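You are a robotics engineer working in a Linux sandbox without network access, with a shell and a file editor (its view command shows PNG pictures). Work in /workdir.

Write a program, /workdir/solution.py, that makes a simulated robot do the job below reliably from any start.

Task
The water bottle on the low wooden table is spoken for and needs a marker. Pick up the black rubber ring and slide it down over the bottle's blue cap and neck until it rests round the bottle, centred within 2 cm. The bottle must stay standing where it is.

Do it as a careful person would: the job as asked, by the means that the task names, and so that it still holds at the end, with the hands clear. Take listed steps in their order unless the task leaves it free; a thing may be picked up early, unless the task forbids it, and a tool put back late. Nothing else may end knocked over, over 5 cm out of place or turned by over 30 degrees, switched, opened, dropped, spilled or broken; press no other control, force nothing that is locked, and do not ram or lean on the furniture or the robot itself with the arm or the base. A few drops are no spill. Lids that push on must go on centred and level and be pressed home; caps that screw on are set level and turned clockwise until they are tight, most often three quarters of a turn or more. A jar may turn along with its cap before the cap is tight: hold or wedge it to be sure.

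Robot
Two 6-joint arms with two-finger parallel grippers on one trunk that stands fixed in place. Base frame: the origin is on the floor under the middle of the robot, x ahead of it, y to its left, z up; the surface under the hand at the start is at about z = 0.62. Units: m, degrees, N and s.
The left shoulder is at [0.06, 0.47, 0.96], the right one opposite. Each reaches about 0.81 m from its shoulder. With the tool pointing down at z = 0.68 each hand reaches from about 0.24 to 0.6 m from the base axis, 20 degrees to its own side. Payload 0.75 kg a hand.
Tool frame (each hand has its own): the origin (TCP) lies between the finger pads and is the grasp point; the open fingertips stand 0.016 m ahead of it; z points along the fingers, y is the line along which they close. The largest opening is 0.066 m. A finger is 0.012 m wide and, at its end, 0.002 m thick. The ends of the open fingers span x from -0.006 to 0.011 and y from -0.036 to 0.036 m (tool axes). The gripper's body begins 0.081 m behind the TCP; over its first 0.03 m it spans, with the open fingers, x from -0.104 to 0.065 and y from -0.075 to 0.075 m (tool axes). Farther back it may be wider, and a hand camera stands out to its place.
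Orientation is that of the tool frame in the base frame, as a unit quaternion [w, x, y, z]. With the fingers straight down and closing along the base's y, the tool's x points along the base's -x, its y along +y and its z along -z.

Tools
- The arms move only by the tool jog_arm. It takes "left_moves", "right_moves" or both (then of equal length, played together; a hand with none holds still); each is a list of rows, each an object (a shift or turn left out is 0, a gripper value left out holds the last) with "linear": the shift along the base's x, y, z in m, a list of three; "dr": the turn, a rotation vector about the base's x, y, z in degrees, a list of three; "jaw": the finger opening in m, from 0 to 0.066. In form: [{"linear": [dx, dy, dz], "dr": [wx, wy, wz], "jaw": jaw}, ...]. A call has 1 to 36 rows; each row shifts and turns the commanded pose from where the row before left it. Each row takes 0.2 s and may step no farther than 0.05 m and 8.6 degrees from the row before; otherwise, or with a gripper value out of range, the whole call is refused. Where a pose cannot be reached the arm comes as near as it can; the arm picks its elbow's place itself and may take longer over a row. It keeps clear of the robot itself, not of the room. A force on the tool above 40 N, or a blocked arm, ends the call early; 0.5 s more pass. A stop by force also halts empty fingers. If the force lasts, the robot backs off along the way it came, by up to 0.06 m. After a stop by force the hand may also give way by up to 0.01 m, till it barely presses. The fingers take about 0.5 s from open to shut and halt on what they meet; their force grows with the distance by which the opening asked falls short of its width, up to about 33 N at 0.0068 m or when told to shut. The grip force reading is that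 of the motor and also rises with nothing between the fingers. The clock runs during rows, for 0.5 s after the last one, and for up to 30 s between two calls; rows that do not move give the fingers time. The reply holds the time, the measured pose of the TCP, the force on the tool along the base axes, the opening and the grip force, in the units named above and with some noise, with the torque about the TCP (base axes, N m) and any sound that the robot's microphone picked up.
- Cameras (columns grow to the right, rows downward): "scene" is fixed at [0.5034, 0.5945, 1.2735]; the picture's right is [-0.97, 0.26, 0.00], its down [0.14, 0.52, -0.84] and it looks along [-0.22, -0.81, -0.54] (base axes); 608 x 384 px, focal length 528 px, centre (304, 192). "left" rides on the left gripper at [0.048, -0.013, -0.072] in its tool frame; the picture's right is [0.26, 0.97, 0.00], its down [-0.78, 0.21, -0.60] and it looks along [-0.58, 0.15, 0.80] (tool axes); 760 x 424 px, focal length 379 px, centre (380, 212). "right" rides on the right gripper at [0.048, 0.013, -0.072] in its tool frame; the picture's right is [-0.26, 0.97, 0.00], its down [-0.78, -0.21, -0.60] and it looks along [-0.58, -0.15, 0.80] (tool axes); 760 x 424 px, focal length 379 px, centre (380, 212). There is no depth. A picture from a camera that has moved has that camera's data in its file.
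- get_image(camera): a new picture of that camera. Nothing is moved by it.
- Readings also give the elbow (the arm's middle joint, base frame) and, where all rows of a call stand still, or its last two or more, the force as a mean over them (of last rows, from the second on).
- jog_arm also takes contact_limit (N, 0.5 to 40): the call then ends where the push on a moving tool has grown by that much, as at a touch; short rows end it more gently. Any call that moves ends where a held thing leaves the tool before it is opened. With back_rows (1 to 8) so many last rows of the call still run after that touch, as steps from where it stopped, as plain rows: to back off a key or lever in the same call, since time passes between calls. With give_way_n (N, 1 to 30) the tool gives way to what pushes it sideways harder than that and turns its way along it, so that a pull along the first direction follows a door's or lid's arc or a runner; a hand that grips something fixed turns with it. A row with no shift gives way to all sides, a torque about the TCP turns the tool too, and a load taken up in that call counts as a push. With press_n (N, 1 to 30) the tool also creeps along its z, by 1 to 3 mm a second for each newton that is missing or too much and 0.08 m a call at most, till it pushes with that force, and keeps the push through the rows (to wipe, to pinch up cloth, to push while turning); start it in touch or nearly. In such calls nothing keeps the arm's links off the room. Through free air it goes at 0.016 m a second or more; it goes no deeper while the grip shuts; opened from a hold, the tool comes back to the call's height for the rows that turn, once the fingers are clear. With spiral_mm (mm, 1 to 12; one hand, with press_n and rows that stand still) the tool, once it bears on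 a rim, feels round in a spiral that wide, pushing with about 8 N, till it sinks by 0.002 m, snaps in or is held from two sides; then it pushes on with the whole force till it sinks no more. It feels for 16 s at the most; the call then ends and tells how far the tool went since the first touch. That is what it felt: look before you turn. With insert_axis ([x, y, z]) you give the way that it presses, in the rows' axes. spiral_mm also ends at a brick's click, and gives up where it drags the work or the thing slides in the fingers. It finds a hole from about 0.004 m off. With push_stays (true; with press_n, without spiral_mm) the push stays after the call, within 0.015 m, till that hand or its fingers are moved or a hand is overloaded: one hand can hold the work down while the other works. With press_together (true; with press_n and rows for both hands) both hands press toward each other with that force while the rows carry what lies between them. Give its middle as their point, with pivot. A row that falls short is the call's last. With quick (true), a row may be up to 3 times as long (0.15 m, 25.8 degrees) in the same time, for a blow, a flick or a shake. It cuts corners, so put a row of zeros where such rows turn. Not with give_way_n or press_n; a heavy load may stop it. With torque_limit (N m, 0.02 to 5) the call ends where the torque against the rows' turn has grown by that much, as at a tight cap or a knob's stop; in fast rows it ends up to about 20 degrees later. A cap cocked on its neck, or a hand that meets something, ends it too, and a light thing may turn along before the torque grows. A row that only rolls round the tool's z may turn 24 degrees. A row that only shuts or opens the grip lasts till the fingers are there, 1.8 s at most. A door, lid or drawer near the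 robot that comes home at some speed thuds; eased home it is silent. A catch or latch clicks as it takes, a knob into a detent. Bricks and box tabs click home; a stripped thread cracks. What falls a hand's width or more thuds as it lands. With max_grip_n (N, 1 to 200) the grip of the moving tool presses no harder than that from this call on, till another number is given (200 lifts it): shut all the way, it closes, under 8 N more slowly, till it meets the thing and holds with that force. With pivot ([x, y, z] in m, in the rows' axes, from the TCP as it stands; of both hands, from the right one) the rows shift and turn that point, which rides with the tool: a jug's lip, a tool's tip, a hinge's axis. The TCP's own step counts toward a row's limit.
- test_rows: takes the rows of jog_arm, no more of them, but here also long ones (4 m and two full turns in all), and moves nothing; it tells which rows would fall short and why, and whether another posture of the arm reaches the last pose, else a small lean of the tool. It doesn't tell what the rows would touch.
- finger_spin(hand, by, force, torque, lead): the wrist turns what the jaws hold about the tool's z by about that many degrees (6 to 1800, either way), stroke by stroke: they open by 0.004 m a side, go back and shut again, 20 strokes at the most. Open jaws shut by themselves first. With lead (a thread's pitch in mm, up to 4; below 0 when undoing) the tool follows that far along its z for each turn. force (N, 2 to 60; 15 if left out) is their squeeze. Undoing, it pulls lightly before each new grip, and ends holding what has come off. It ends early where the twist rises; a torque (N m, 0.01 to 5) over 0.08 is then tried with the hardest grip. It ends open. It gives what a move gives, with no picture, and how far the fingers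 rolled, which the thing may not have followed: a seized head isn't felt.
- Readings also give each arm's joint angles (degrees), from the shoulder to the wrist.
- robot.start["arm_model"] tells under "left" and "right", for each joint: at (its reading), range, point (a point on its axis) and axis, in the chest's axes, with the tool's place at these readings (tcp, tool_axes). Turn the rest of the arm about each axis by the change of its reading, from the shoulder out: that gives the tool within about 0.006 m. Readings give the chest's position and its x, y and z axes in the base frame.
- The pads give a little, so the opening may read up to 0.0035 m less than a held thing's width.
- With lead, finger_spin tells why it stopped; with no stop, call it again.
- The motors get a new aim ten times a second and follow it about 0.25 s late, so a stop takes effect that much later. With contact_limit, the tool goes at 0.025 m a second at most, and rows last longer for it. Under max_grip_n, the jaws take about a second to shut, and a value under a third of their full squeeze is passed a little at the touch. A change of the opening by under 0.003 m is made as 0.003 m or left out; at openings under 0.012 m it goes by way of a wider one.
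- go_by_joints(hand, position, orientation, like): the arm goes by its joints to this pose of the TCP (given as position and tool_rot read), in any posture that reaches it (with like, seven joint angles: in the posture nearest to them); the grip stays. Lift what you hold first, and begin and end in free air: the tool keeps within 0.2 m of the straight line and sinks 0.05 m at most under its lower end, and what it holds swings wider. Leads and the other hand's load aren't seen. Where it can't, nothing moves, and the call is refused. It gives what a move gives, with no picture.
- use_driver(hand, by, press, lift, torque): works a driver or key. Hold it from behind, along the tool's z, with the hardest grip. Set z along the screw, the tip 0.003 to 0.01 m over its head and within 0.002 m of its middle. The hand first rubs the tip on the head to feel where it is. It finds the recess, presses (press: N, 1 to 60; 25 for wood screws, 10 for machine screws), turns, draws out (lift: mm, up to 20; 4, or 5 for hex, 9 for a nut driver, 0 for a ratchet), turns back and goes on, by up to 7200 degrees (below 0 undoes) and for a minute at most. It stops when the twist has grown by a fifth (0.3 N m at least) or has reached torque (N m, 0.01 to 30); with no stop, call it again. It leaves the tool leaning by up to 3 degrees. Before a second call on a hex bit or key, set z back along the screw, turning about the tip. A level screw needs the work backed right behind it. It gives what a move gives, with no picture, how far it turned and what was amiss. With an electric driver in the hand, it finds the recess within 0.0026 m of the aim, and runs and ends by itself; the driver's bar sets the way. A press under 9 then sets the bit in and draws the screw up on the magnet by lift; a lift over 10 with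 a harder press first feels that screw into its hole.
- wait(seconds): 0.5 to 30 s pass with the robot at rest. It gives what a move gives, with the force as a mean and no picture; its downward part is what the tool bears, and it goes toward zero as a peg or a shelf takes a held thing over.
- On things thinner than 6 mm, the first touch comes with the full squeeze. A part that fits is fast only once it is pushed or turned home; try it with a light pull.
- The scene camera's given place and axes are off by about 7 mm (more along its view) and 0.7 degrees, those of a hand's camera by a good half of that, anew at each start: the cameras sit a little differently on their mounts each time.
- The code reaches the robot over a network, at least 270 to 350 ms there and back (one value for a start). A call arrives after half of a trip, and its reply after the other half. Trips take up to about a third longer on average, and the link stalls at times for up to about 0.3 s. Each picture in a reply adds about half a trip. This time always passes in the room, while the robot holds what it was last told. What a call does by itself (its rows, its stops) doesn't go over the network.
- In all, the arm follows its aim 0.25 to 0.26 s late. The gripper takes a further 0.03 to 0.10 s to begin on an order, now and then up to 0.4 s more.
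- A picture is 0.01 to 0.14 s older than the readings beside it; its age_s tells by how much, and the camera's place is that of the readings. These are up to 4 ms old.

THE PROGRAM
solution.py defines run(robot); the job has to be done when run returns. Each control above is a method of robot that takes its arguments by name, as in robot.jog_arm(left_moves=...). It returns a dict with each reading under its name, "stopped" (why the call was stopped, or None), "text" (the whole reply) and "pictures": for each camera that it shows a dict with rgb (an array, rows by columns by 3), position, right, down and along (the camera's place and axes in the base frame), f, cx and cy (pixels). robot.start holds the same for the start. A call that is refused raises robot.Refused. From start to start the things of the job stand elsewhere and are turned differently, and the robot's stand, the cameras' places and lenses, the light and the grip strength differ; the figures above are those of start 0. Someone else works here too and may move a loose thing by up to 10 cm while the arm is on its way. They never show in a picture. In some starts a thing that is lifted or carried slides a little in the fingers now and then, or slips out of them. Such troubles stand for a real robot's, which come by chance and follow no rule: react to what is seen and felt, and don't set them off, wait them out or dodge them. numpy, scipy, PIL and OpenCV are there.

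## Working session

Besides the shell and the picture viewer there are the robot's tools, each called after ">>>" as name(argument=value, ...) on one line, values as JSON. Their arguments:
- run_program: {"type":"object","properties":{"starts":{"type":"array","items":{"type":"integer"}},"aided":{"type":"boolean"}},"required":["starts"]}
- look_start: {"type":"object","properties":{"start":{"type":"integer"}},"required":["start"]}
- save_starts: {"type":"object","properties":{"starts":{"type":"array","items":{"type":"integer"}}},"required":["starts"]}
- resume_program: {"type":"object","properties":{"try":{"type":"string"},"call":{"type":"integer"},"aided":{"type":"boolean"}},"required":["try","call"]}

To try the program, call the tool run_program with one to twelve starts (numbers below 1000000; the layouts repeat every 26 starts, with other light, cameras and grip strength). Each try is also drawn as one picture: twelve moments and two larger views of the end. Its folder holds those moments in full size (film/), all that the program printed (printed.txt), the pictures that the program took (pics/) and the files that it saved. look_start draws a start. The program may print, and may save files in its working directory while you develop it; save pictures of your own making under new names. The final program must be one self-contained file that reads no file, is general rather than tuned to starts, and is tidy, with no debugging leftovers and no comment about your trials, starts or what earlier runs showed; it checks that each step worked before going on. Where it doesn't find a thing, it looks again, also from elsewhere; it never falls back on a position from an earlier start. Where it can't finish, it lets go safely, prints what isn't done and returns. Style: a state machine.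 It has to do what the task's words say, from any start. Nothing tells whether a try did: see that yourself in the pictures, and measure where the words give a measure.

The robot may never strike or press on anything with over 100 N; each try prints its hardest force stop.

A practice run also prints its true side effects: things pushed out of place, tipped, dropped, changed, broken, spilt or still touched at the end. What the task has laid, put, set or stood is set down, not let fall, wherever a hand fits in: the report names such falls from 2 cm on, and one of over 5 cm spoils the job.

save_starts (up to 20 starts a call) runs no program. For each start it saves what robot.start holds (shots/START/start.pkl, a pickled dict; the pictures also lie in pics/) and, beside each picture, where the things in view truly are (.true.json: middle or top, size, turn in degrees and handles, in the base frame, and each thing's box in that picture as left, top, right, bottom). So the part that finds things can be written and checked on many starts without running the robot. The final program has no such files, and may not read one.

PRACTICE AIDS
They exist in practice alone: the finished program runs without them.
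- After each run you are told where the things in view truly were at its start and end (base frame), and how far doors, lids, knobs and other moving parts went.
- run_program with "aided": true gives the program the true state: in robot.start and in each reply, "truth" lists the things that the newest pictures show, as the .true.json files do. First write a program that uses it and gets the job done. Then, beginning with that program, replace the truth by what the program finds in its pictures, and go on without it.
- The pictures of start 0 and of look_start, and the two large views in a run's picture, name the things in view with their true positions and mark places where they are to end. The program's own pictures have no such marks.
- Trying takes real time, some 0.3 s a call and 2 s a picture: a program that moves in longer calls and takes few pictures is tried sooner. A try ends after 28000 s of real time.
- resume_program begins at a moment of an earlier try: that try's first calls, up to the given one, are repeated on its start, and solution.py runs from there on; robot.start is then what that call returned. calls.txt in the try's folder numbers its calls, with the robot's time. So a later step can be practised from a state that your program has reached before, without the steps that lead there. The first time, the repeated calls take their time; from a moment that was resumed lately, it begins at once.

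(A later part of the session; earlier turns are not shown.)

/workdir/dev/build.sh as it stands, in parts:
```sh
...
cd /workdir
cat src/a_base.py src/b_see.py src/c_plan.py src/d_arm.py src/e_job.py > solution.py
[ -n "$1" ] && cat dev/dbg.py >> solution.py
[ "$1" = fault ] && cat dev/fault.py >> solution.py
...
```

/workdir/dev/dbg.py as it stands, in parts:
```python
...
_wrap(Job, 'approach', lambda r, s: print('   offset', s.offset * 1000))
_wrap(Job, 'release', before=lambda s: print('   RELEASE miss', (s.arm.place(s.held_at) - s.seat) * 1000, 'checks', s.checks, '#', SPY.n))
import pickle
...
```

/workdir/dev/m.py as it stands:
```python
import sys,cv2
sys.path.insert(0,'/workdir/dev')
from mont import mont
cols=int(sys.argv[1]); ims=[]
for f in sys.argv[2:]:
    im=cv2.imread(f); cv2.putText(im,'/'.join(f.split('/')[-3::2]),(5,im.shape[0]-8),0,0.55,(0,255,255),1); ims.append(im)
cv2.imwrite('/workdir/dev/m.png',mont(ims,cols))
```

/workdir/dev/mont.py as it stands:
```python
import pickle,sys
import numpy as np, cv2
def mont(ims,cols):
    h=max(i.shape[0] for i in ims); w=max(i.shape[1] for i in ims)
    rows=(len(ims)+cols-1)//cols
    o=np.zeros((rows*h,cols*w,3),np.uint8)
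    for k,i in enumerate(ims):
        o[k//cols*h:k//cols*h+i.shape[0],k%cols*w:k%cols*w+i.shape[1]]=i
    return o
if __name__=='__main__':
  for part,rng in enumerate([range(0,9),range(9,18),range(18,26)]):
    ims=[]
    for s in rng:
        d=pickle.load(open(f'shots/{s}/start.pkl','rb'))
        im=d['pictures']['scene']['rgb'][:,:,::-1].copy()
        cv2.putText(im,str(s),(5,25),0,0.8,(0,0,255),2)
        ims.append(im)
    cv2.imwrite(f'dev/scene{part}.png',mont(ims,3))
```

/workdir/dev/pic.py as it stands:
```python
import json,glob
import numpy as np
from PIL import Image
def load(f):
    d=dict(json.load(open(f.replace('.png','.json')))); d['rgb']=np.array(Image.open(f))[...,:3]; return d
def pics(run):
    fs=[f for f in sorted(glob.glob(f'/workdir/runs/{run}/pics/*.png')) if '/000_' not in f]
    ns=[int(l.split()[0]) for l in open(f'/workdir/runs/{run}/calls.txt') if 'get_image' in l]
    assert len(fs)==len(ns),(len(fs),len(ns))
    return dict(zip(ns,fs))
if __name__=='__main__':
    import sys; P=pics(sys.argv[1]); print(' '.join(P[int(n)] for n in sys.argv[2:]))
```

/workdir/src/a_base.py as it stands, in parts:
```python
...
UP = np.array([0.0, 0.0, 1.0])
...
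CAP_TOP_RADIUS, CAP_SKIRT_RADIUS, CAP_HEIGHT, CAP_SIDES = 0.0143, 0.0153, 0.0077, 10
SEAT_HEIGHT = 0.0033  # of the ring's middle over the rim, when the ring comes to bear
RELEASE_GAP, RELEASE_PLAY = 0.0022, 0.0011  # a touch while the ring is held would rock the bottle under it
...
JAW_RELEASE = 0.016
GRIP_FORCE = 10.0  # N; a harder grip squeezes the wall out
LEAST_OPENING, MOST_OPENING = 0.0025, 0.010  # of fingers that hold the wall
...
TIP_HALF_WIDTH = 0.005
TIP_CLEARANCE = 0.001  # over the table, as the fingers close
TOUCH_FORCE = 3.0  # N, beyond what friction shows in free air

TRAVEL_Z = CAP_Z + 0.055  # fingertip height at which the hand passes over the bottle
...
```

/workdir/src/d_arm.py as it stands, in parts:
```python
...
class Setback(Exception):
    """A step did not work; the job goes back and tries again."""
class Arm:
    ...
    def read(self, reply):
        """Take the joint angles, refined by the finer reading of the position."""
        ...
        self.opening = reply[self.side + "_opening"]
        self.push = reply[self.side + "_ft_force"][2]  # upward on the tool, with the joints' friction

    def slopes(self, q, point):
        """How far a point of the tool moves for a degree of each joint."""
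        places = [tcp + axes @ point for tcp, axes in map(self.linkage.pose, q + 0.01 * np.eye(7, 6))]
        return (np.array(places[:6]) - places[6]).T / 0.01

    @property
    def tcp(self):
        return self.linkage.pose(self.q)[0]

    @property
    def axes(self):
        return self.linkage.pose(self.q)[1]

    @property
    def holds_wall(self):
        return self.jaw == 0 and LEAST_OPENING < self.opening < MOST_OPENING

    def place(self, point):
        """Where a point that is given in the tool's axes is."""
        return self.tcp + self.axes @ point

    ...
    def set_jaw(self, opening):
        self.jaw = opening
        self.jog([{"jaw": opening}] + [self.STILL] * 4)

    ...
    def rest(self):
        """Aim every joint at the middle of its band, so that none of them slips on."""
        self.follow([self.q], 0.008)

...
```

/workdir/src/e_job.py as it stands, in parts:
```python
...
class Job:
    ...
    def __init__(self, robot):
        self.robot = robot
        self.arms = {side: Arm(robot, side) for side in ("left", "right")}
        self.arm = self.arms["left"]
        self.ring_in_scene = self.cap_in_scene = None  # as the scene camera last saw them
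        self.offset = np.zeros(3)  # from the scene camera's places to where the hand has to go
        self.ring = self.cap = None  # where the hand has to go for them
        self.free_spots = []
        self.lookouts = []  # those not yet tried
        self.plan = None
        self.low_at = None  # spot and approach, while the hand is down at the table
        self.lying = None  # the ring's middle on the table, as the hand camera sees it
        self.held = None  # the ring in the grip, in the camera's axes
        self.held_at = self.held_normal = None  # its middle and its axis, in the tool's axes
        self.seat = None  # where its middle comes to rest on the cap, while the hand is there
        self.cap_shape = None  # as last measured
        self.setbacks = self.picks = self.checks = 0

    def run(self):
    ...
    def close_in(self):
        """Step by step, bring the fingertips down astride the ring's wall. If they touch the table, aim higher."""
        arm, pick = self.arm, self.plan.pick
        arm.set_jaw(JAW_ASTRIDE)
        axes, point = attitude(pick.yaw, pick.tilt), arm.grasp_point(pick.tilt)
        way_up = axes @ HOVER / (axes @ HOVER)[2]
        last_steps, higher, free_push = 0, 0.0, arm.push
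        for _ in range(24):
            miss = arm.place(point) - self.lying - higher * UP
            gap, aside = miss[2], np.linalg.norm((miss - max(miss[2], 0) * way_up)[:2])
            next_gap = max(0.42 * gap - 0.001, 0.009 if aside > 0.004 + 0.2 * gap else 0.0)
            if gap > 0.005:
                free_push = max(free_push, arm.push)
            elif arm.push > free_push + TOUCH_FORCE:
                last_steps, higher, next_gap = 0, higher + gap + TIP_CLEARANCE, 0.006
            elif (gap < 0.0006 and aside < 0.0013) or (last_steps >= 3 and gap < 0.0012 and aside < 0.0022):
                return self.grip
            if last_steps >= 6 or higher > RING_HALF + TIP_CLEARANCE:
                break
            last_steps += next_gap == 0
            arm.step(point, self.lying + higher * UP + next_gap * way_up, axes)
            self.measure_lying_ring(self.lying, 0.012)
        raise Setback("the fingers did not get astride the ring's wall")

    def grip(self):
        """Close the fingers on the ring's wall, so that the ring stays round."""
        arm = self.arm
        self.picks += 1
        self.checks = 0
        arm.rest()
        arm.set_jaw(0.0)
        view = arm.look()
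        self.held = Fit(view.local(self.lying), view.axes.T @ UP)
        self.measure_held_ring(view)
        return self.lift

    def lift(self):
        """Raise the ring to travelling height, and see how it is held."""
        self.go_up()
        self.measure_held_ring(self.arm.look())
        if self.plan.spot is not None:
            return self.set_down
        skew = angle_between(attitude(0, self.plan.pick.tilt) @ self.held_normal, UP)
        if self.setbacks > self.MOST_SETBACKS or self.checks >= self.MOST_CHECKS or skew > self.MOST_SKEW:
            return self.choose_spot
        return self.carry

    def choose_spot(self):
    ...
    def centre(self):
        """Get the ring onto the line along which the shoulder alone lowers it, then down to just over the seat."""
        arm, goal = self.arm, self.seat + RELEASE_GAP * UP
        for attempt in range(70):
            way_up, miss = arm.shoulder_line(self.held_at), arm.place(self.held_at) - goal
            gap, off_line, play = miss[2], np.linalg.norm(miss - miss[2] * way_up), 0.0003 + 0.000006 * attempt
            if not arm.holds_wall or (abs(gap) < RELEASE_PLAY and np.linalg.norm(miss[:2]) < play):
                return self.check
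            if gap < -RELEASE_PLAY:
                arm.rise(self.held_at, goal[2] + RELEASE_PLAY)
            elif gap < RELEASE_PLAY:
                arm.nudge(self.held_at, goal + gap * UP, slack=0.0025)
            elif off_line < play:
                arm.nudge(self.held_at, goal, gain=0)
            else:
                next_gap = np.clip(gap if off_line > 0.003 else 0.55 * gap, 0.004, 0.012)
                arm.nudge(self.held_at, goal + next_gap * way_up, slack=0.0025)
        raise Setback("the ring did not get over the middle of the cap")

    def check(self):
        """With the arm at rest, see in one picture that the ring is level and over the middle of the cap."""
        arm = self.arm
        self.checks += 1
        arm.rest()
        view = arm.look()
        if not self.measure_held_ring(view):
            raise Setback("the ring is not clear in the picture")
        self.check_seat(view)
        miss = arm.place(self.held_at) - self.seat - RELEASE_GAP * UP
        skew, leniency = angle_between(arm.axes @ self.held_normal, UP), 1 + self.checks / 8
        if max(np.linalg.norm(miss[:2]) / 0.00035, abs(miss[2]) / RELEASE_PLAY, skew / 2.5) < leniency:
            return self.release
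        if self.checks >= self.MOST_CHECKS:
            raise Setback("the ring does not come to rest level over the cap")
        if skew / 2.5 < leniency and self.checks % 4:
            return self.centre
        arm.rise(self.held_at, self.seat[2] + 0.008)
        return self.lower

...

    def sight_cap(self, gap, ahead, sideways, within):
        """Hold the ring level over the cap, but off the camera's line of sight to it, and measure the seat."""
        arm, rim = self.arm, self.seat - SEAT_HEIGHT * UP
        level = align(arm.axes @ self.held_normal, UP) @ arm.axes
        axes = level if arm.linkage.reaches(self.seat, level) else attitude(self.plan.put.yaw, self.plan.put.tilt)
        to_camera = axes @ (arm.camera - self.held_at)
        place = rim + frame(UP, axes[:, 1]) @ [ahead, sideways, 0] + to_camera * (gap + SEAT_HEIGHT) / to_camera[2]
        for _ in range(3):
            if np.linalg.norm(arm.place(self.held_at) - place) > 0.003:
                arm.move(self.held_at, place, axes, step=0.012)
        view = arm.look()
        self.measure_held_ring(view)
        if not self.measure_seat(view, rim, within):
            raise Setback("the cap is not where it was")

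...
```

```bash
cd /workdir && python3 - <<'E'
def sub(f,a,b,n=1):
    s=open(f).read(); assert s.count(a)==n,(f,a,s.count(a)); open(f,'w').write(s.replace(a,b))
A,D,J='src/a_base.py','src/d_arm.py','src/e_job.py'
sub(A,'GRIP_FORCE = 10.0 ','GRIP_FORCE = 6.0 ')
sub(A,"SEAT_HEIGHT = 0.0033","CAP_CROWN = 0.0015  # of its middle over the rim\nSEAT_HEIGHT = 0.0033")
sub(A,"TOUCH_FORCE = 3.0  # N, beyond what friction shows in free air","TOUCH_FORCE = 3.0  # N, beyond what friction shows in free air\nUSUAL_FRICTION = 6.0  # N, as the arm creeps down at the cap's height")
sub(J,'''        """Close the fingers on the ring's wall, so that the ring stays round."""''','''        """Close the fingers on the ring's wall. If they drag on the table, take the arm's push off them."""''')
sub(J,'''        arm.rest()
        arm.set_jaw(0.0)
''','''        self.touch_gap = 0.0
        arm.set_jaw(0.0)
        if arm.opening > MOST_OPENING:
            arm.rest()
            arm.set_jaw(0.0)
''')
sub(J,'''        self.cap_shape = None  # as last measured
''','''        self.cap_shape = None  # as last measured
        self.touch_gap = 0.0  # the ring's height over the seat at which this grip was felt to touch the cap
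''')
sub(J,'''        arm, goal = self.arm, self.seat + RELEASE_GAP * UP
''','''        arm, goal, free_push = self.arm, self.release_point(), USUAL_FRICTION
''')
sub(J,'''            if not arm.holds_wall or (''','''            if gap > 0.005:
                free_push = max(free_push, arm.push)
            elif arm.push > free_push + TOUCH_FORCE:
                self.touch_gap = max(self.touch_gap, goal[2] + gap - self.seat[2])
                raise Setback("the hand has touched the cap")
            if not arm.holds_wall or (''')
sub(J,'''        miss = arm.place(self.held_at) - self.seat - RELEASE_GAP * UP
''','''        miss = arm.place(self.held_at) - self.release_point()
''')
sub(J,'''    def sight_cap(self''','''    def release_point(self):
        """Where the ring's middle is let go: so high over the seat that neither ring nor fingertip touches."""
        protrusion = self.arm.place(self.held_at)[2] - self.arm.tips_height
        return self.seat + (RELEASE_GAP + max(protrusion + CAP_CROWN - SEAT_HEIGHT, self.touch_gap)) * UP

    def sight_cap(self''')
sub(J,'''        if self.setbacks > self.MOST_SETBACKS or self.checks >= self.MOST_CHECKS or skew > self.MOST_SKEW:
            return self.choose_spot
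        return self.carry
''','''        badly_held = skew > self.MOST_SKEW or self.checks >= self.MOST_CHECKS or self.touch_gap > 0.005
        return self.choose_spot if badly_held or self.setbacks > self.MOST_SETBACKS else self.carry
''')
sub(D,'''    @property
    def holds_wall(self):''','''    @property
    def tips_height(self):
        """Of the fingertips' lower corners."""
        return self.place(self.tips)[2] - TIP_HALF_WIDTH * abs(self.axes[2, 0])

    @property
    def holds_wall(self):''')
sub('dev/dbg.py',"'checks', s.checks,","'checks', s.checks, f'protr {1000 * (s.arm.place(s.held_at)[2] - s.arm.tips_height):.1f} op {s.arm.opening}',")
E
sh dev/build.sh dev && echo built; grep -B8 -m2 "the cap is not in the hand" runs/122_start2014/log.txt | sed -e 's/\[ */[/g; s/  */ /g' | cut -c1-200
```

```text
built
 ring #99 [-16.82 -14.88 95.11] base [312.09 244.5 903.38] n [-1.46 -0.3 ] q 0.96 ring[0.313, 0.249, 0.905] t2 bot[0.324, 0.18] t0
 CAP #99 [-39.71 -43.86 147.78] base [304.84 222.54 843.36] n [0.49 0.22] q 0.11 ring[0.313, 0.249, 0.905] t2 bot[0.324, 0.18] t0
 mv #100 l n6 to [265.15 200.64 894.13] err [0.34 1.68 -1.58] dq [0.19 0.06 0.27 0.05 -0.15 0.27] load [-0.19 -0.36 0.17 0.06 0.02 -0.43] F [-5.9, 10.4, 0.9] e1.78 op 6.2
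 ring #101 [-16.83 -14.87 95.09] base [252.01 188.52 898.37] n [-1.04 -0.38] q 0.99 ring[0.253, 0.194, 0.901] t1 bot[0.324, 0.18] t0
 CAP #101 [6.42 -32.22 150.04] base [278.95 199.26 843.43] n [-0.05 -0.43] q 0.11 ring[0.253, 0.194, 0.901] t1 bot[0.324, 0.18] t0
 mv #102 l n6 to [322.82 139.3 894.35] err [-1.65 0.71 -1.42] dq [-0.21 0.08 0.19 0.21 0.14 -0.72] load [0.02 -0.44 -0.02 -0.04 -0.12 0.29] F [-9.8, 12.8, -2.0] e2.55 op 6.2
 ring #103 [-16.83 -14.88 95.11] base [309.98 126.88 898.89] n [-1.12 -0.72] q 1.01 ring[0.311, 0.133, 0.901] t1 bot[0.324, 0.18] t0
 CAP #103 [12.88 -53.64 137.41] base [319.61 157.1 842.6 ] n [-0. 0.] q 0.00 ring[0.311, 0.133, 0.901] t1 bot[0.324, 0.18] t0
Setback: the cap is not in the hand's picture.
--
 ring #112 [-16.82 -14.87 95.06] base [312.07 245.16 902.69] n [-1.43 -0.13] q 1.00 ring[0.313, 0.25, 0.904] t2 bot[0.324, 0.18] t0
 CAP #112 [-39.26 -43.64 147.91] base [305.37 223.19 842.72] n [0.1 -0.03] q 0.11 ring[0.313, 0.25, 0.904] t2 bot[0.324, 0.18] t0
 mv #113 l n6 to [264.99 200.53 894.93] err [0.49 1.95 -0.34] dq [0.18 -0.15 0.28 0.16 -0.08 0.15] load [-0.32 -0.16 0.16 0.18 -0.29 -0.43] F [-7.0, 10.9, -1.6] e1.78 op 6.2
 ring #114 [-16.82 -14.86 95.07] base [251.84 188.29 899.11] n [-1.25 -0.4 ] q 1.01 ring[0.253, 0.193, 0.901] t1 bot[0.324, 0.18] t0
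 CAP #114 [6.12 -33.02 150.62] base [278.52 198.97 843.29] n [0.05 -0.35] q 0.12 ring[0.253, 0.193, 0.901] t1 bot[0.324, 0.18] t0
 mv #115 l n6 to [322.92 139.36 891.53] err [-1.66 0.7 -4.26] dq [-0.24 0.08 0.76 0.3 -0.76 -0.33] load [-0.07 -0.24 -0.6 -0.11 0.47 -0.21] F [-9.4, 12.0, -0.9] e2.58 op 6.2
 ring #116 [-16.83 -14.88 95.11] base [309.99 126.93 895.94] n [-1.4 -0.46] q 1.01 ring[0.311, 0.133, 0.898] t1 bot[0.324, 0.18] t0
 CAP #116 [12.84 -52.39 134.6 ] base [319.61 157.1 842.6 ] n [-0. -0.] q 0.00 ring[0.311, 0.133, 0.898] t1 bot[0.324, 0.18] t0
Setback: the cap is not in the hand's picture.
```

```bash
cd /workdir && grep -E "^==|CAP|Setback" runs/122_start2014/log.txt | sed -n '/== lift #90/,$p' | head -34 | sed -e 's/\[ */[/g; s/  */ /g' | cut -c1-160; python3 dev/m.py 2 $(python3 dev/pic.py 122_start2014 93 95 99 101)
```

```text
== lift #90 t=130.6 ring[0.325, 0.179, 0.852] t2 bot[0.324, 0.18] t0
== carry #92 t=134.2 ring[0.325, 0.179, 0.903] t2 bot[0.324, 0.18] t0
 CAP #95 [-20.69 -35.32 153.07] base [323.34 174.41 842.56] n [0. -0.] q 0.11 ring[0.313, 0.191, 0.904] t2 bot[0.324, 0.18] t0
 CAP #95 [-20.67 -35.34 153.09] base [323.34 174.43 842.53] n [0.01 -0.01] q 0.11 ring[0.313, 0.191, 0.904] t2 bot[0.324, 0.18] t0
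 CAP #97 [-48.32 -60.26 130.34] base [339.61 171.17 842.6 ] n [-0. -0.] q 0.00 ring[0.373, 0.193, 0.899] t1 bot[0.324, 0.18] t0
 CAP #99 [-39.71 -43.86 147.78] base [304.84 222.54 843.36] n [0.49 0.22] q 0.11 ring[0.313, 0.249, 0.905] t2 bot[0.324, 0.18] t0
 CAP #101 [6.42 -32.22 150.04] base [278.95 199.26 843.43] n [-0.05 -0.43] q 0.11 ring[0.253, 0.194, 0.901] t1 bot[0.324, 0.18] t0
 CAP #103 [12.88 -53.64 137.41] base [319.61 157.1 842.6 ] n [-0. 0.] q 0.00 ring[0.311, 0.133, 0.901] t1 bot[0.324, 0.18] t0
Setback: the cap is not in the hand's picture.
== recover #103 t=148.8 ring[0.311, 0.133, 0.901] t1 bot[0.324, 0.18] t0
== lift #104 t=148.8 ring[0.311, 0.133, 0.901] t1 bot[0.324, 0.18] t0
== carry #105 t=148.8 ring[0.311, 0.133, 0.901] t1 bot[0.324, 0.18] t0
 CAP #108 [-20.38 -37.21 152.12] base [323.28 174.68 842.44] n [0.01 0.07] q 0.19 ring[0.315, 0.19, 0.904] t1 bot[0.324, 0.18] t0
 CAP #110 [-46.55 -59.18 131.74] base [339.61 171.17 842.6 ] n [-0. -0.] q 0.00 ring[0.37, 0.192, 0.9] t1 bot[0.324, 0.18] t0
 CAP #112 [-39.26 -43.64 147.91] base [305.37 223.19 842.72] n [0.1 -0.03] q 0.11 ring[0.313, 0.25, 0.904] t2 bot[0.324, 0.18] t0
 CAP #114 [6.12 -33.02 150.62] base [278.52 198.97 843.29] n [0.05 -0.35] q 0.12 ring[0.253, 0.193, 0.901] t1 bot[0.324, 0.18] t0
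 CAP #116 [12.84 -52.39 134.6 ] base [319.61 157.1 842.6 ] n [-0. -0.] q 0.00 ring[0.311, 0.133, 0.898] t1 bot[0.324, 0.18] t0
Setback: the cap is not in the hand's picture.
== recover #116 t=164.6 ring[0.311, 0.133, 0.898] t1 bot[0.324, 0.18] t0
== lift #117 t=164.6 ring[0.311, 0.133, 0.898] t1 bot[0.324, 0.18] t0
== carry #118 t=164.6 ring[0.311, 0.133, 0.898] t1 bot[0.324, 0.18] t0
 CAP #121 [-18.96 -37.97 151.42] base [323.29 174.4 842.22] n [-0.04 -0.06] q 0.23 ring[0.315, 0.188, 0.904] t1 bot[0.324, 0.18] t0
== orient #121 t=168.8 ring[0.315, 0.188, 0.904] t1 bot[0.324, 0.18] t0
 CAP #123 [1.36 -35.66 122.92] base [322.77 174.6 842.28] n [0.29 0.61] q 0.49 ring[0.316, 0.164, 0.879] t0 bot[0.324, 0.18] t0
 CAP #125 [-37.69 -45.44 117.21] base [322.79 174.74 842.4 ] n [-0.58 -0.03] q 0.53 ring[0.347, 0.19, 0.879] t1 bot[0.324, 0.18] t0
== lower #125 t=175.2 ring[0.347, 0.19, 0.879] t1 bot[0.324, 0.18] t0
 CAP #127 [-16.54 -36.15 113.9 ] base [322.47 174.64 842.72] n [0.42 -0.67] q 0.55 ring[0.33, 0.176, 0.872] t1 bot[0.324, 0.18] t0
 CAP #129 [-15.16 -30.23 105.03] base [322.55 174.31 842.77] n [0. -0.] q 0.46 ring[0.329, 0.174, 0.861] t0 bot[0.324, 0.18] t0
== centre #129 t=180.3 ring[0.329, 0.174, 0.861] t0 bot[0.324, 0.18] t0
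Setback: the left arm was stopped: stopped in row 2 (left hand): the force on the tool passed its limit at 40 N (the readings are from after the stop); the comm
== recover #183 t=250.3 ring[0.325, 0.179, 0.852] t2 bot[0.324, 0.18] t0
== lift #184 t=250.3 ring[0.325, 0.179, 0.852] t2 bot[0.324, 0.18] t0
== carry #186 t=254.1 ring[0.325, 0.18, 0.904] t2 bot[0.324, 0.18] t0
 CAP #189 [-18.94 -39.05 149.94] base [323.52 174.11 842.43] n [-0.37 0.6 ] q 0.34 ring[0.316, 0.187, 0.903] t2 bot[0.324, 0.18] t0
```

View /workdir/dev/m.png

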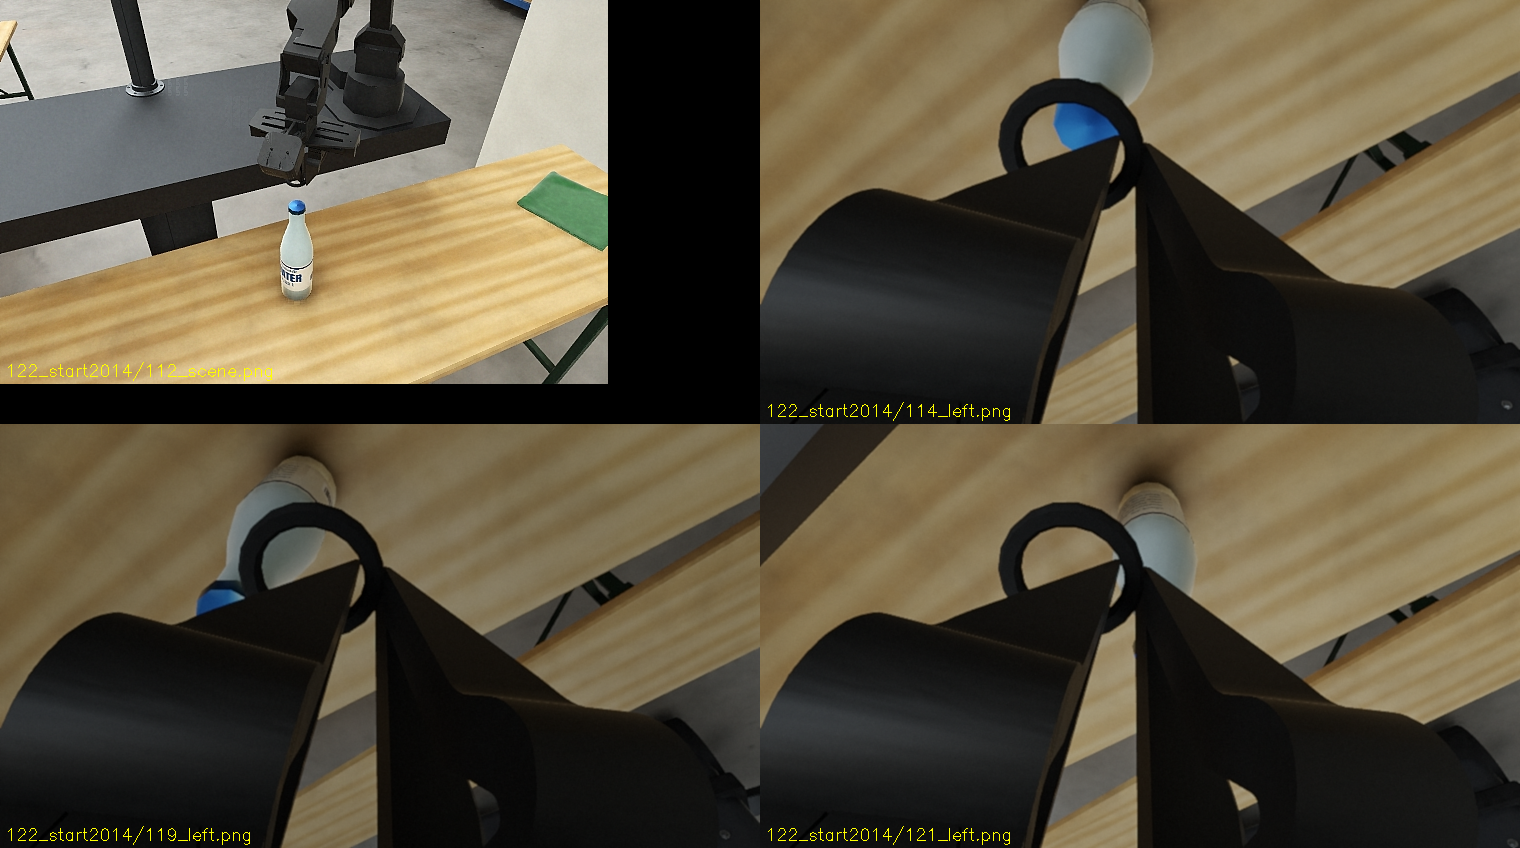

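```bash
cd /workdir && wc -l src/*.py && cat src/e_job.py
```

```text
   92 src/a_base.py
  320 src/b_see.py
  183 src/c_plan.py
  196 src/d_arm.py
  465 src/e_job.py
 1256 total


# ------------------------------------------------------------------ the job

class Job:
    """Each state is a method that returns the next state. A Setback in any of them leads to recover."""

    MOST_SETBACKS = 12
    MOST_PICKS = 10
    MOST_CHECKS = 12  # over the cap, for each pick
    MOST_SKEW = 18  # of the ring in the grip
    EASY_COST = 13  # of a plan
    LOOKOUTS = [(0.27, 0.03, 10), (0.27, 0.19, -20), (0.31, 0.27, 0), (0.27, 0.43, -10)]  # x, outward y, tilt

    def __init__(self, robot):
        self.robot = robot
        self.arms = {side: Arm(robot, side) for side in ("left", "right")}
        self.arm = self.arms["left"]
        self.ring_in_scene = self.cap_in_scene = None  # as the scene camera last saw them
        self.offset = np.zeros(3)  # from the scene camera's places to where the hand has to go
        self.ring = self.cap = None  # where the hand has to go for them
        self.free_spots = []
        self.lookouts = []  # those not yet tried
        self.plan = None
        self.low_at = None  # spot and approach, while the hand is down at the table
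        self.lying = None  # the ring's middle on the table, as the hand camera sees it
        self.held = None  # the ring in the grip, in the camera's axes
        self.held_at = self.held_normal = None  # its middle and its axis, in the tool's axes
        self.seat = None  # where its middle comes to rest on the cap, while the hand is there
        self.cap_shape = None  # as last measured
        self.touch_gap = 0.0  # the ring's height over the seat at which this grip was felt to touch the cap
        self.setbacks = self.picks = self.checks = 0

    def run(self):
        state = self.get_ready
        while state is not None:
            try:
                state = state()
            except (Setback, self.robot.Refused) as setback:
                self.note(setback)
                state = self.recover
                if self.setbacks > self.MOST_SETBACKS + 5:
                    print("Not done: the ring is not on the bottle, and the arm cannot get clear.")
                    return

    def note(self, setback):
        print(f"Setback: {setback}.")
        self.setbacks += 1

    # -- states

    def get_ready(self):
        """Bend an arm that stands stretched out."""
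        for arm in self.arms.values():
            arm.bend()
        return self.survey

    def survey(self):
        """Find ring and cap with the scene camera, with the arms out of its way if need be."""
        view = self.scene()
        if find_ring(view) is None or find_cap(view) is None:
            for arm in self.arms.values():
                arm.park()
            view = self.scene()
        ring, cap = self.ring_in_scene, self.cap_in_scene = find_ring(view), find_cap(view)
        self.ring = None if ring is None else ring + self.offset
        self.cap = None if cap is None else cap + self.offset * LEVEL
        self.free_spots = [] if ring is None else [spot + self.offset for spot in find_free_spots(view, ring)]
        self.lookouts = [(arm, *lookout) for arm in self.arms.values() for lookout in self.LOOKOUTS]
        return self.choose

    def search(self):
        """From the next lookout, look for what the scene camera does not show: ring, cap or free table."""
        self.arm, x, y, tilt = self.lookouts.pop(0)
        arm, place = self.arm, np.array([x, y * self.arm.linkage.outward, 1.05])
        self.park_others()
        arm.set_jaw(JAW_WIDE)
        arm.move(TIP, place, attitude(arm.linkage.bearing(place), tilt), step=0.04)
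        view = arm.look()
        self.ring = find_ring(view) if self.ring is None else self.ring
        self.cap = find_cap(view) if self.cap is None else self.cap
        if self.ring is not None:
            self.free_spots += find_free_spots(view, self.ring)
        return self.choose

    def choose(self):
        """Choose the arm and its attitudes. While there is no easy way, look further."""
        if self.setbacks > self.MOST_SETBACKS or self.picks >= self.MOST_PICKS:
            return self.give_up
        found = self.ring is not None and self.cap is not None
        linkages = {side: arm.linkage for side, arm in self.arms.items()}
        self.plan = make_plan(linkages, self.ring, self.cap, self.free_spots) if found else None
        if self.lookouts and (self.plan is None or self.plan.cost > self.EASY_COST):
            return self.search
        if self.plan is None:
            print("No arm can take the ring to the cap without touching the bottle." if found else
                  f"The {'ring' if self.ring is None else 'bottle'} is nowhere to be seen on the table.")
            return self.give_up
        self.arm = self.arms[self.plan.side]
        return self.approach

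    def approach(self):
        """Bring the open hand over the ring, and measure fingertips and ring from there."""
        arm, pick = self.arm, self.plan.pick
        self.park_others()
        arm.set_jaw(JAW_OPEN)
        self.go_down(self.ring, pick)
        if arm.tips_quality < 0.8:
            raise Setback("the fingertips are not clear in any picture")
        self.measure_lying_ring(self.ring, 0.15)
        axes = attitude(pick.yaw, pick.tilt)
        surprise = self.lying - axes @ (arm.grasp_point(pick.tilt) - arm.linkage.grasp) - self.ring
        self.ring = self.ring + surprise
        if np.linalg.norm(surprise) < 0.035:
            if self.ring_in_scene is not None:
                self.correct_places(surprise)
            if arm.linkage.reaches(self.ring, axes) and (self.plan.spot is not None or self.plan_put()):
                self.low_at = self.ring, pick
                return self.close_in
        self.note("the plan does not suit the place where the ring truly lies")
        self.go_up()
        return self.choose

    def close_in(self):
        """Step by step, bring the fingertips down astride the ring's wall. If they touch the table, aim higher."""
        arm, pick = self.arm, self.plan.pick
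        arm.set_jaw(JAW_ASTRIDE)
        axes, point = attitude(pick.yaw, pick.tilt), arm.grasp_point(pick.tilt)
        way_up = axes @ HOVER / (axes @ HOVER)[2]
        last_steps, higher, free_push = 0, 0.0, arm.push
        for _ in range(24):
            miss = arm.place(point) - self.lying - higher * UP
            gap, aside = miss[2], np.linalg.norm((miss - max(miss[2], 0) * way_up)[:2])
            next_gap = max(0.42 * gap - 0.001, 0.009 if aside > 0.004 + 0.2 * gap else 0.0)
            if gap > 0.005:
                free_push = max(free_push, arm.push)
            elif arm.push > free_push + TOUCH_FORCE:
                last_steps, higher, next_gap = 0, higher + gap + TIP_CLEARANCE, 0.006
            elif (gap < 0.0006 and aside < 0.0013) or (last_steps >= 3 and gap < 0.0012 and aside < 0.0022):
                return self.grip
            if last_steps >= 6 or higher > RING_HALF + TIP_CLEARANCE:
                break
            last_steps += next_gap == 0
            arm.step(point, self.lying + higher * UP + next_gap * way_up, axes)
            self.measure_lying_ring(self.lying, 0.012)
        raise Setback("the fingers did not get astride the ring's wall")

    def grip(self):
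        """Close the fingers on the ring's wall. If they drag on the table, take the arm's push off them."""
        arm = self.arm
        self.picks += 1
        self.checks = 0
        self.touch_gap = 0.0
        arm.set_jaw(0.0)
        if arm.opening > MOST_OPENING:
            arm.rest()
            arm.set_jaw(0.0)
        view = arm.look()
        self.held = Fit(view.local(self.lying), view.axes.T @ UP)
        self.measure_held_ring(view)
        return self.lift

    def lift(self):
        """Raise the ring to travelling height, and see how it is held."""
        self.go_up()
        self.measure_held_ring(self.arm.look())
        if self.plan.spot is not None:
            return self.set_down
        skew = angle_between(attitude(0, self.plan.pick.tilt) @ self.held_normal, UP)
        badly_held = skew > self.MOST_SKEW or self.checks >= self.MOST_CHECKS or self.touch_gap > 0.005
        return self.choose_spot if badly_held or self.setbacks > self.MOST_SETBACKS else self.carry

    def choose_spot(self):
        """Choose where to lay down a ring that cannot go on as planned."""
        self.watch_scene()
        spots, tilt = [self.ring] + self.free_spots, np.array([self.plan.pick.tilt])
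        wanted = spots[0] if self.plan.spot is None else self.plan.spot
        puts = [table_approaches(self.arm.linkage, spot, self.cap, tilts=tilt)[0] for spot in spots]
        best = np.argmin([put.cost + 10 * np.linalg.norm(spot - wanted) for spot, put in zip(spots, puts)])
        self.plan = self.plan._replace(spot=spots[best], put=puts[best])
        return self.set_down

    def set_down(self):
        """Lay the ring on the table, to take it anew from there. The fingers stay just clear of the table."""
        arm, put, spot = self.arm, self.plan.put, np.append(self.plan.spot[:2], self.ring[2])
        self.go_down(spot, put)
        for gap in (0.025, 0.010, 0.004, 0.003):
            if arm.place(TIP)[2] > spot[2] + gap + 0.001:
                arm.step(arm.linkage.grasp, spot + gap * UP, attitude(put.yaw, put.tilt))
        self.held = None
        arm.set_jaw(JAW_ASTRIDE)
        self.go_up()
        return self.survey

    def carry(self):
        """Take the ring over the bottle and find the cap in the hand's picture."""
        arm = self.arm
        self.watch_scene()
        if not self.plan_put():
            return self.choose_spot
        for shift in 0.06 * np.array([(0, 0, 0), (1, 0, 0), (0, 1, 0), (-1, 0, 0), (0, -1, 0)]):
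            put = self.plan.put
            arm.move(self.held_at, put.top + shift, attitude(put.yaw, put.tilt))
            view = arm.look()
            self.measure_held_ring(view)
            for place in (self.cap + shift, find_cap(view)):
                if place is not None and self.measure_seat(view, place + (self.lying[2] - RING_Z) * UP, 0.04):
                    surprise = (self.seat - self.cap) * LEVEL
                    self.cap = self.cap + surprise
                    if np.linalg.norm(surprise) > 0.035:
                        raise Setback("the bottle is not where it was")
                    return self.orient if self.plan_put() else self.choose_spot
        raise Setback("the cap is not in the hand's picture")

    def orient(self):
        """See the cap from two sides. That tells how far the hand's heading is off its reading."""
        sightings = []
        for sideways in (-0.02, 0.02):
            self.sight_cap(0.032, 0.025, sideways, 0.02)
            sightings.append(np.array([self.arm.tcp, self.seat]))
        self.arm.learn_heading(*sightings[1] - sightings[0])
        return self.lower

    def lower(self):
        """Step by step, bring the ring close over the cap, keeping the cap in sight."""
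        self.sight_cap(0.023, 0.021, 0.0, 0.02)
        self.sight_cap(0.014, 0.016, 0.0, 0.006)
        return self.centre

    def centre(self):
        """Get the ring onto the line along which the shoulder alone lowers it, then down to just over the seat."""
        arm, goal, free_push = self.arm, self.release_point(), USUAL_FRICTION
        for attempt in range(70):
            way_up, miss = arm.shoulder_line(self.held_at), arm.place(self.held_at) - goal
            gap, off_line, play = miss[2], np.linalg.norm(miss - miss[2] * way_up), 0.0003 + 0.000006 * attempt
            if gap > 0.005:
                free_push = max(free_push, arm.push)
            elif arm.push > free_push + TOUCH_FORCE:
                self.touch_gap = max(self.touch_gap, goal[2] + gap - self.seat[2])
                raise Setback("the hand has touched the cap")
            if not arm.holds_wall or (abs(gap) < RELEASE_PLAY and np.linalg.norm(miss[:2]) < play):
                return self.check
            if gap < -RELEASE_PLAY:
                arm.rise(self.held_at, goal[2] + RELEASE_PLAY)
            elif gap < RELEASE_PLAY:
                arm.nudge(self.held_at, goal + gap * UP, slack=0.0025)
            elif off_line < play:
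                arm.nudge(self.held_at, goal, gain=0)
            else:
                next_gap = np.clip(gap if off_line > 0.003 else 0.55 * gap, 0.004, 0.012)
                arm.nudge(self.held_at, goal + next_gap * way_up, slack=0.0025)
        raise Setback("the ring did not get over the middle of the cap")

    def check(self):
        """With the arm at rest, see in one picture that the ring is level and over the middle of the cap."""
        arm = self.arm
        self.checks += 1
        arm.rest()
        view = arm.look()
        if not self.measure_held_ring(view):
            raise Setback("the ring is not clear in the picture")
        self.check_seat(view)
        miss = arm.place(self.held_at) - self.release_point()
        skew, leniency = angle_between(arm.axes @ self.held_normal, UP), 1 + self.checks / 8
        if max(np.linalg.norm(miss[:2]) / 0.00035, abs(miss[2]) / RELEASE_PLAY, skew / 2.5) < leniency:
            return self.release
        if self.checks >= self.MOST_CHECKS:
            raise Setback("the ring does not come to rest level over the cap")
        if skew / 2.5 < leniency and self.checks % 4:
            return self.centre
        arm.rise(self.held_at, self.seat[2] + 0.008)
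        return self.lower

    def release(self):
        """Open the fingers until both are clear of the wall."""
        self.held = None
        self.arm.set_jaw(JAW_RELEASE)
        return self.verify

    def verify(self):
        """Lift the fingers out, and see that the ring stays on the cap."""
        arm, seat = self.arm, self.seat
        self.seat = None
        arm.rise(self.held_at, seat[2] + 0.015)
        arm.set_jaw(JAW_WIDE)
        view = arm.look()
        ring = locate_seated_ring(view, seat, arm.hidden(view))
        miss = view.base(ring.centre) - seat
        if ring.quality < 0.35 or np.linalg.norm(miss) > 0.02:
            raise Setback("the ring is not on the cap")
        print(f"The ring rests on the cap, {1000 * np.linalg.norm(miss[:2]):.0f} mm off the bottle's axis and "
              f"{angle_between(view.axes @ ring.normal, UP):.0f} degrees off level. Its hole is narrower than "
              "the cap, so it has not gone down the neck.")
        return self.withdraw

    def withdraw(self):
        """Take the hand away, and see that the ring has not come down meanwhile."""
        self.go_up()
        self.arm.park()
        if find_ring(self.scene()) is not None:
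            raise Setback("the ring lies on the table again")

    def recover(self):
        """Go on with the ring if the hand still has it; else get clear and look for it anew."""
        if self.held is not None:
            self.measure_held_ring(self.arm.look())
            if self.plan.spot is None:
                return self.lift
            self.go_up()
            return self.choose_spot
        if self.seat is not None:
            return self.release if self.arm.jaw > 0 else self.verify
        if self.low_at is not None and self.arm.place(TIP)[2] < self.low_at[0][2] + 0.015:
            self.arm.set_jaw(JAW_ASTRIDE)
        self.go_up()
        return self.survey

    def give_up(self):
        print("Not done: the ring is not on the bottle.")
        self.arm.park()

    # -- planning and moving

    def correct_places(self, error):
        """The error of the ring's place in the scene camera is that of all places from that camera."""
        self.offset = self.offset + error
        if self.cap_in_scene is not None:
            self.cap = self.cap + error * LEVEL
        self.free_spots = [spot + error for spot in self.free_spots]
        if self.plan.spot is not None:
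            self.plan = self.plan._replace(spot=self.plan.spot + error)

    def plan_put(self):
        """Choose the heading for the cap, if the arm reaches it with the ring level."""
        put = cap_approaches(self.arm.linkage, self.cap, np.array([self.plan.pick.tilt]))[0]
        self.plan = self.plan._replace(put=put)
        return put.cost < IMPOSSIBLE

    def release_point(self):
        """Where the ring's middle is let go: so high over the seat that neither ring nor fingertip touches."""
        protrusion = self.arm.place(self.held_at)[2] - self.arm.tips_height
        return self.seat + (RELEASE_GAP + max(protrusion + CAP_CROWN - SEAT_HEIGHT, self.touch_gap)) * UP

    def sight_cap(self, gap, ahead, sideways, within):
        """Hold the ring level over the cap, but off the camera's line of sight to it, and measure the seat."""
        arm, rim = self.arm, self.seat - SEAT_HEIGHT * UP
        level = align(arm.axes @ self.held_normal, UP) @ arm.axes
        axes = level if arm.linkage.reaches(self.seat, level) else attitude(self.plan.put.yaw, self.plan.put.tilt)
        to_camera = axes @ (arm.camera - self.held_at)
        place = rim + frame(UP, axes[:, 1]) @ [ahead, sideways, 0] + to_camera * (gap + SEAT_HEIGHT) / to_camera[2]
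        for _ in range(3):
            if np.linalg.norm(arm.place(self.held_at) - place) > 0.003:
                arm.move(self.held_at, place, axes, step=0.012)
        view = arm.look()
        self.measure_held_ring(view)
        if not self.measure_seat(view, rim, within):
            raise Setback("the cap is not where it was")

    def park_others(self):
        for arm in self.arms.values():
            if arm is not self.arm:
                arm.park()

    def go_down(self, spot, approach):
        """Go over a spot and down to the hovering place, with an eye on the scene and on the fingertips."""
        axes = attitude(approach.yaw, approach.tilt)
        hover = spot + axes @ HOVER
        for share in (0.0, 0.45, 1.0):
            self.arm.move(self.arm.linkage.grasp, approach.top + share * (hover - approach.top), axes)
            self.low_at = spot, approach
            if self.arm.tips_quality < 0.9 and self.held is None:
                self.arm.learn_tips(self.arm.look())
            if self.watch_scene():
                raise Setback("the ring or the bottle has moved")

    def go_up(self):
        """Rise to travelling height, from the table by the way that keeps farthest from the bottle."""
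        arm = self.arm
        if self.low_at is not None and arm.place(TIP)[2] < TRAVEL_Z - 0.02:
            spot, approach = self.low_at
            swing = np.array([approach.yaw - arm.linkage.bearing(spot)])
            self.watch_scene()
            top = table_approaches(arm.linkage, spot, self.cap, swing, np.array([approach.tilt]))[0].top
            axes = attitude(approach.yaw, approach.tilt)
            hover = spot + axes @ HOVER
            if arm.place(TIP)[2] < hover[2] - 0.015:
                arm.move(arm.linkage.grasp, hover, axes, step=0.015)
            arm.move(arm.linkage.grasp, top, axes)
        if arm.place(TIP)[2] < TRAVEL_Z - 0.012:
            arm.move(TIP, np.append(arm.place(TIP)[:2], TRAVEL_Z), arm.axes, step=0.015)
        self.low_at = self.seat = None

    # -- seeing

    def scene(self):
        return View(self.robot.get_image(camera="scene")["pictures"]["scene"])

    def watch_scene(self):
        """Whether the scene camera shows that ring or bottle has moved. The bottle's new place is noted."""
        def moved(now, before):
            return now is not None and before is not None and np.linalg.norm(now - before) > 0.015

        view = self.scene()
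        cap = find_cap(view)
        if moved(cap, self.cap_in_scene):
            self.cap_in_scene, self.cap = cap, cap + self.offset * LEVEL
            return True
        return self.held is None and moved(find_ring(view), self.ring_in_scene)

    def measure_lying_ring(self, expected, within):
        """The ring's middle, from the hand's picture. The ring also shows which way is up."""
        view = self.arm.look()
        for place in (expected, find_ring(view, least_score=0.4)):
            if place is not None:
                start = Fit(view.local(place), view.axes.T @ UP)
                ring = fit_ring(view, start, self.arm.hidden(view), (14, 8, 4, 2), RING_LYING)
                if ring.quality > 0.5 and np.linalg.norm(view.base(ring.centre) - expected) < within:
                    self.arm.learn_sag(view, ring.normal)
                    self.lying = view.base(ring.centre)
                    return
        raise Setback("the ring is not where it was")

    def measure_held_ring(self, view):
        """Follow the ring in the fingers, in which it may have slid or turned. Tells whether it shows clearly."""
        arm, before, hidden = self.arm, self.held, self.arm.hidden(view)
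        if not arm.holds_wall:
            self.held = None
            raise Setback("the ring is not in the fingers")
        fits = [fit_ring(view, before, hidden, (8, 4, 2), RING_HELD)]
        if fits[0].quality < 0.7:
            turns = Rotation.from_rotvec(np.outer([0, -20, 20, -45, 45], arm.axes[:, 1] @ view.axes), degrees=True)
            fits += [fit_ring(view, before._replace(normal=normal), hidden, (20, 12, 6, 3, 2), RING_LOOSE)
                     for normal in turns.apply(before.normal)]
        ring = max(fits, key=lambda fit: fit.quality + 0.1 * (fit is fits[0]))
        clear = ring.quality > 0.35 and np.linalg.norm(ring.centre - before.centre) < 0.012
        self.held = ring if clear else before
        self.held_at = arm.in_tool(view.base(self.held.centre))
        self.held_normal = arm.axes.T @ view.axes @ self.held.normal
        return clear

    def measure_seat(self, view, expected, within):
        """Measure the seat, if enough of the cap's rim shows. From afar, the cap also shows which way is up."""
        from_afar = within > 0.01
        stiffness = CAP_FAR if from_afar else CAP_NEAR
        cap = locate_cap(view, expected, within, self.arm.hidden(view, self.held), stiffness)
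        if cap.quality < 0.2 or np.abs(view.base(cap.centre) - expected).max() > 1.2 * within:
            return False
        if from_afar:
            self.arm.learn_sag(view, cap.normal)
        self.seat, self.cap_shape = view.base(cap.centre) + SEAT_HEIGHT * UP, cap.shape
        return True

    def check_seat(self, view):
        """See that the cap is under the ring, and refine the seat by what still shows of the cap's outline."""
        rim, hidden = self.seat - SEAT_HEIGHT * UP, self.arm.hidden(view, self.held)
        if not shows_cap(view, rim, hidden):
            raise Setback("the cap is not under the ring")
        start = Fit(view.local(rim), view.axes.T @ UP, self.cap_shape)
        cap = fit_cap(view, start, hidden, CAP_COVERED)
        if cap.quality > 0.1 and np.linalg.norm(cap.centre - start.centre) < 0.0012:
            self.seat = self.seat + (view.base(cap.centre) - rim) * LEVEL


def run(robot):
    Job(robot).run()
```

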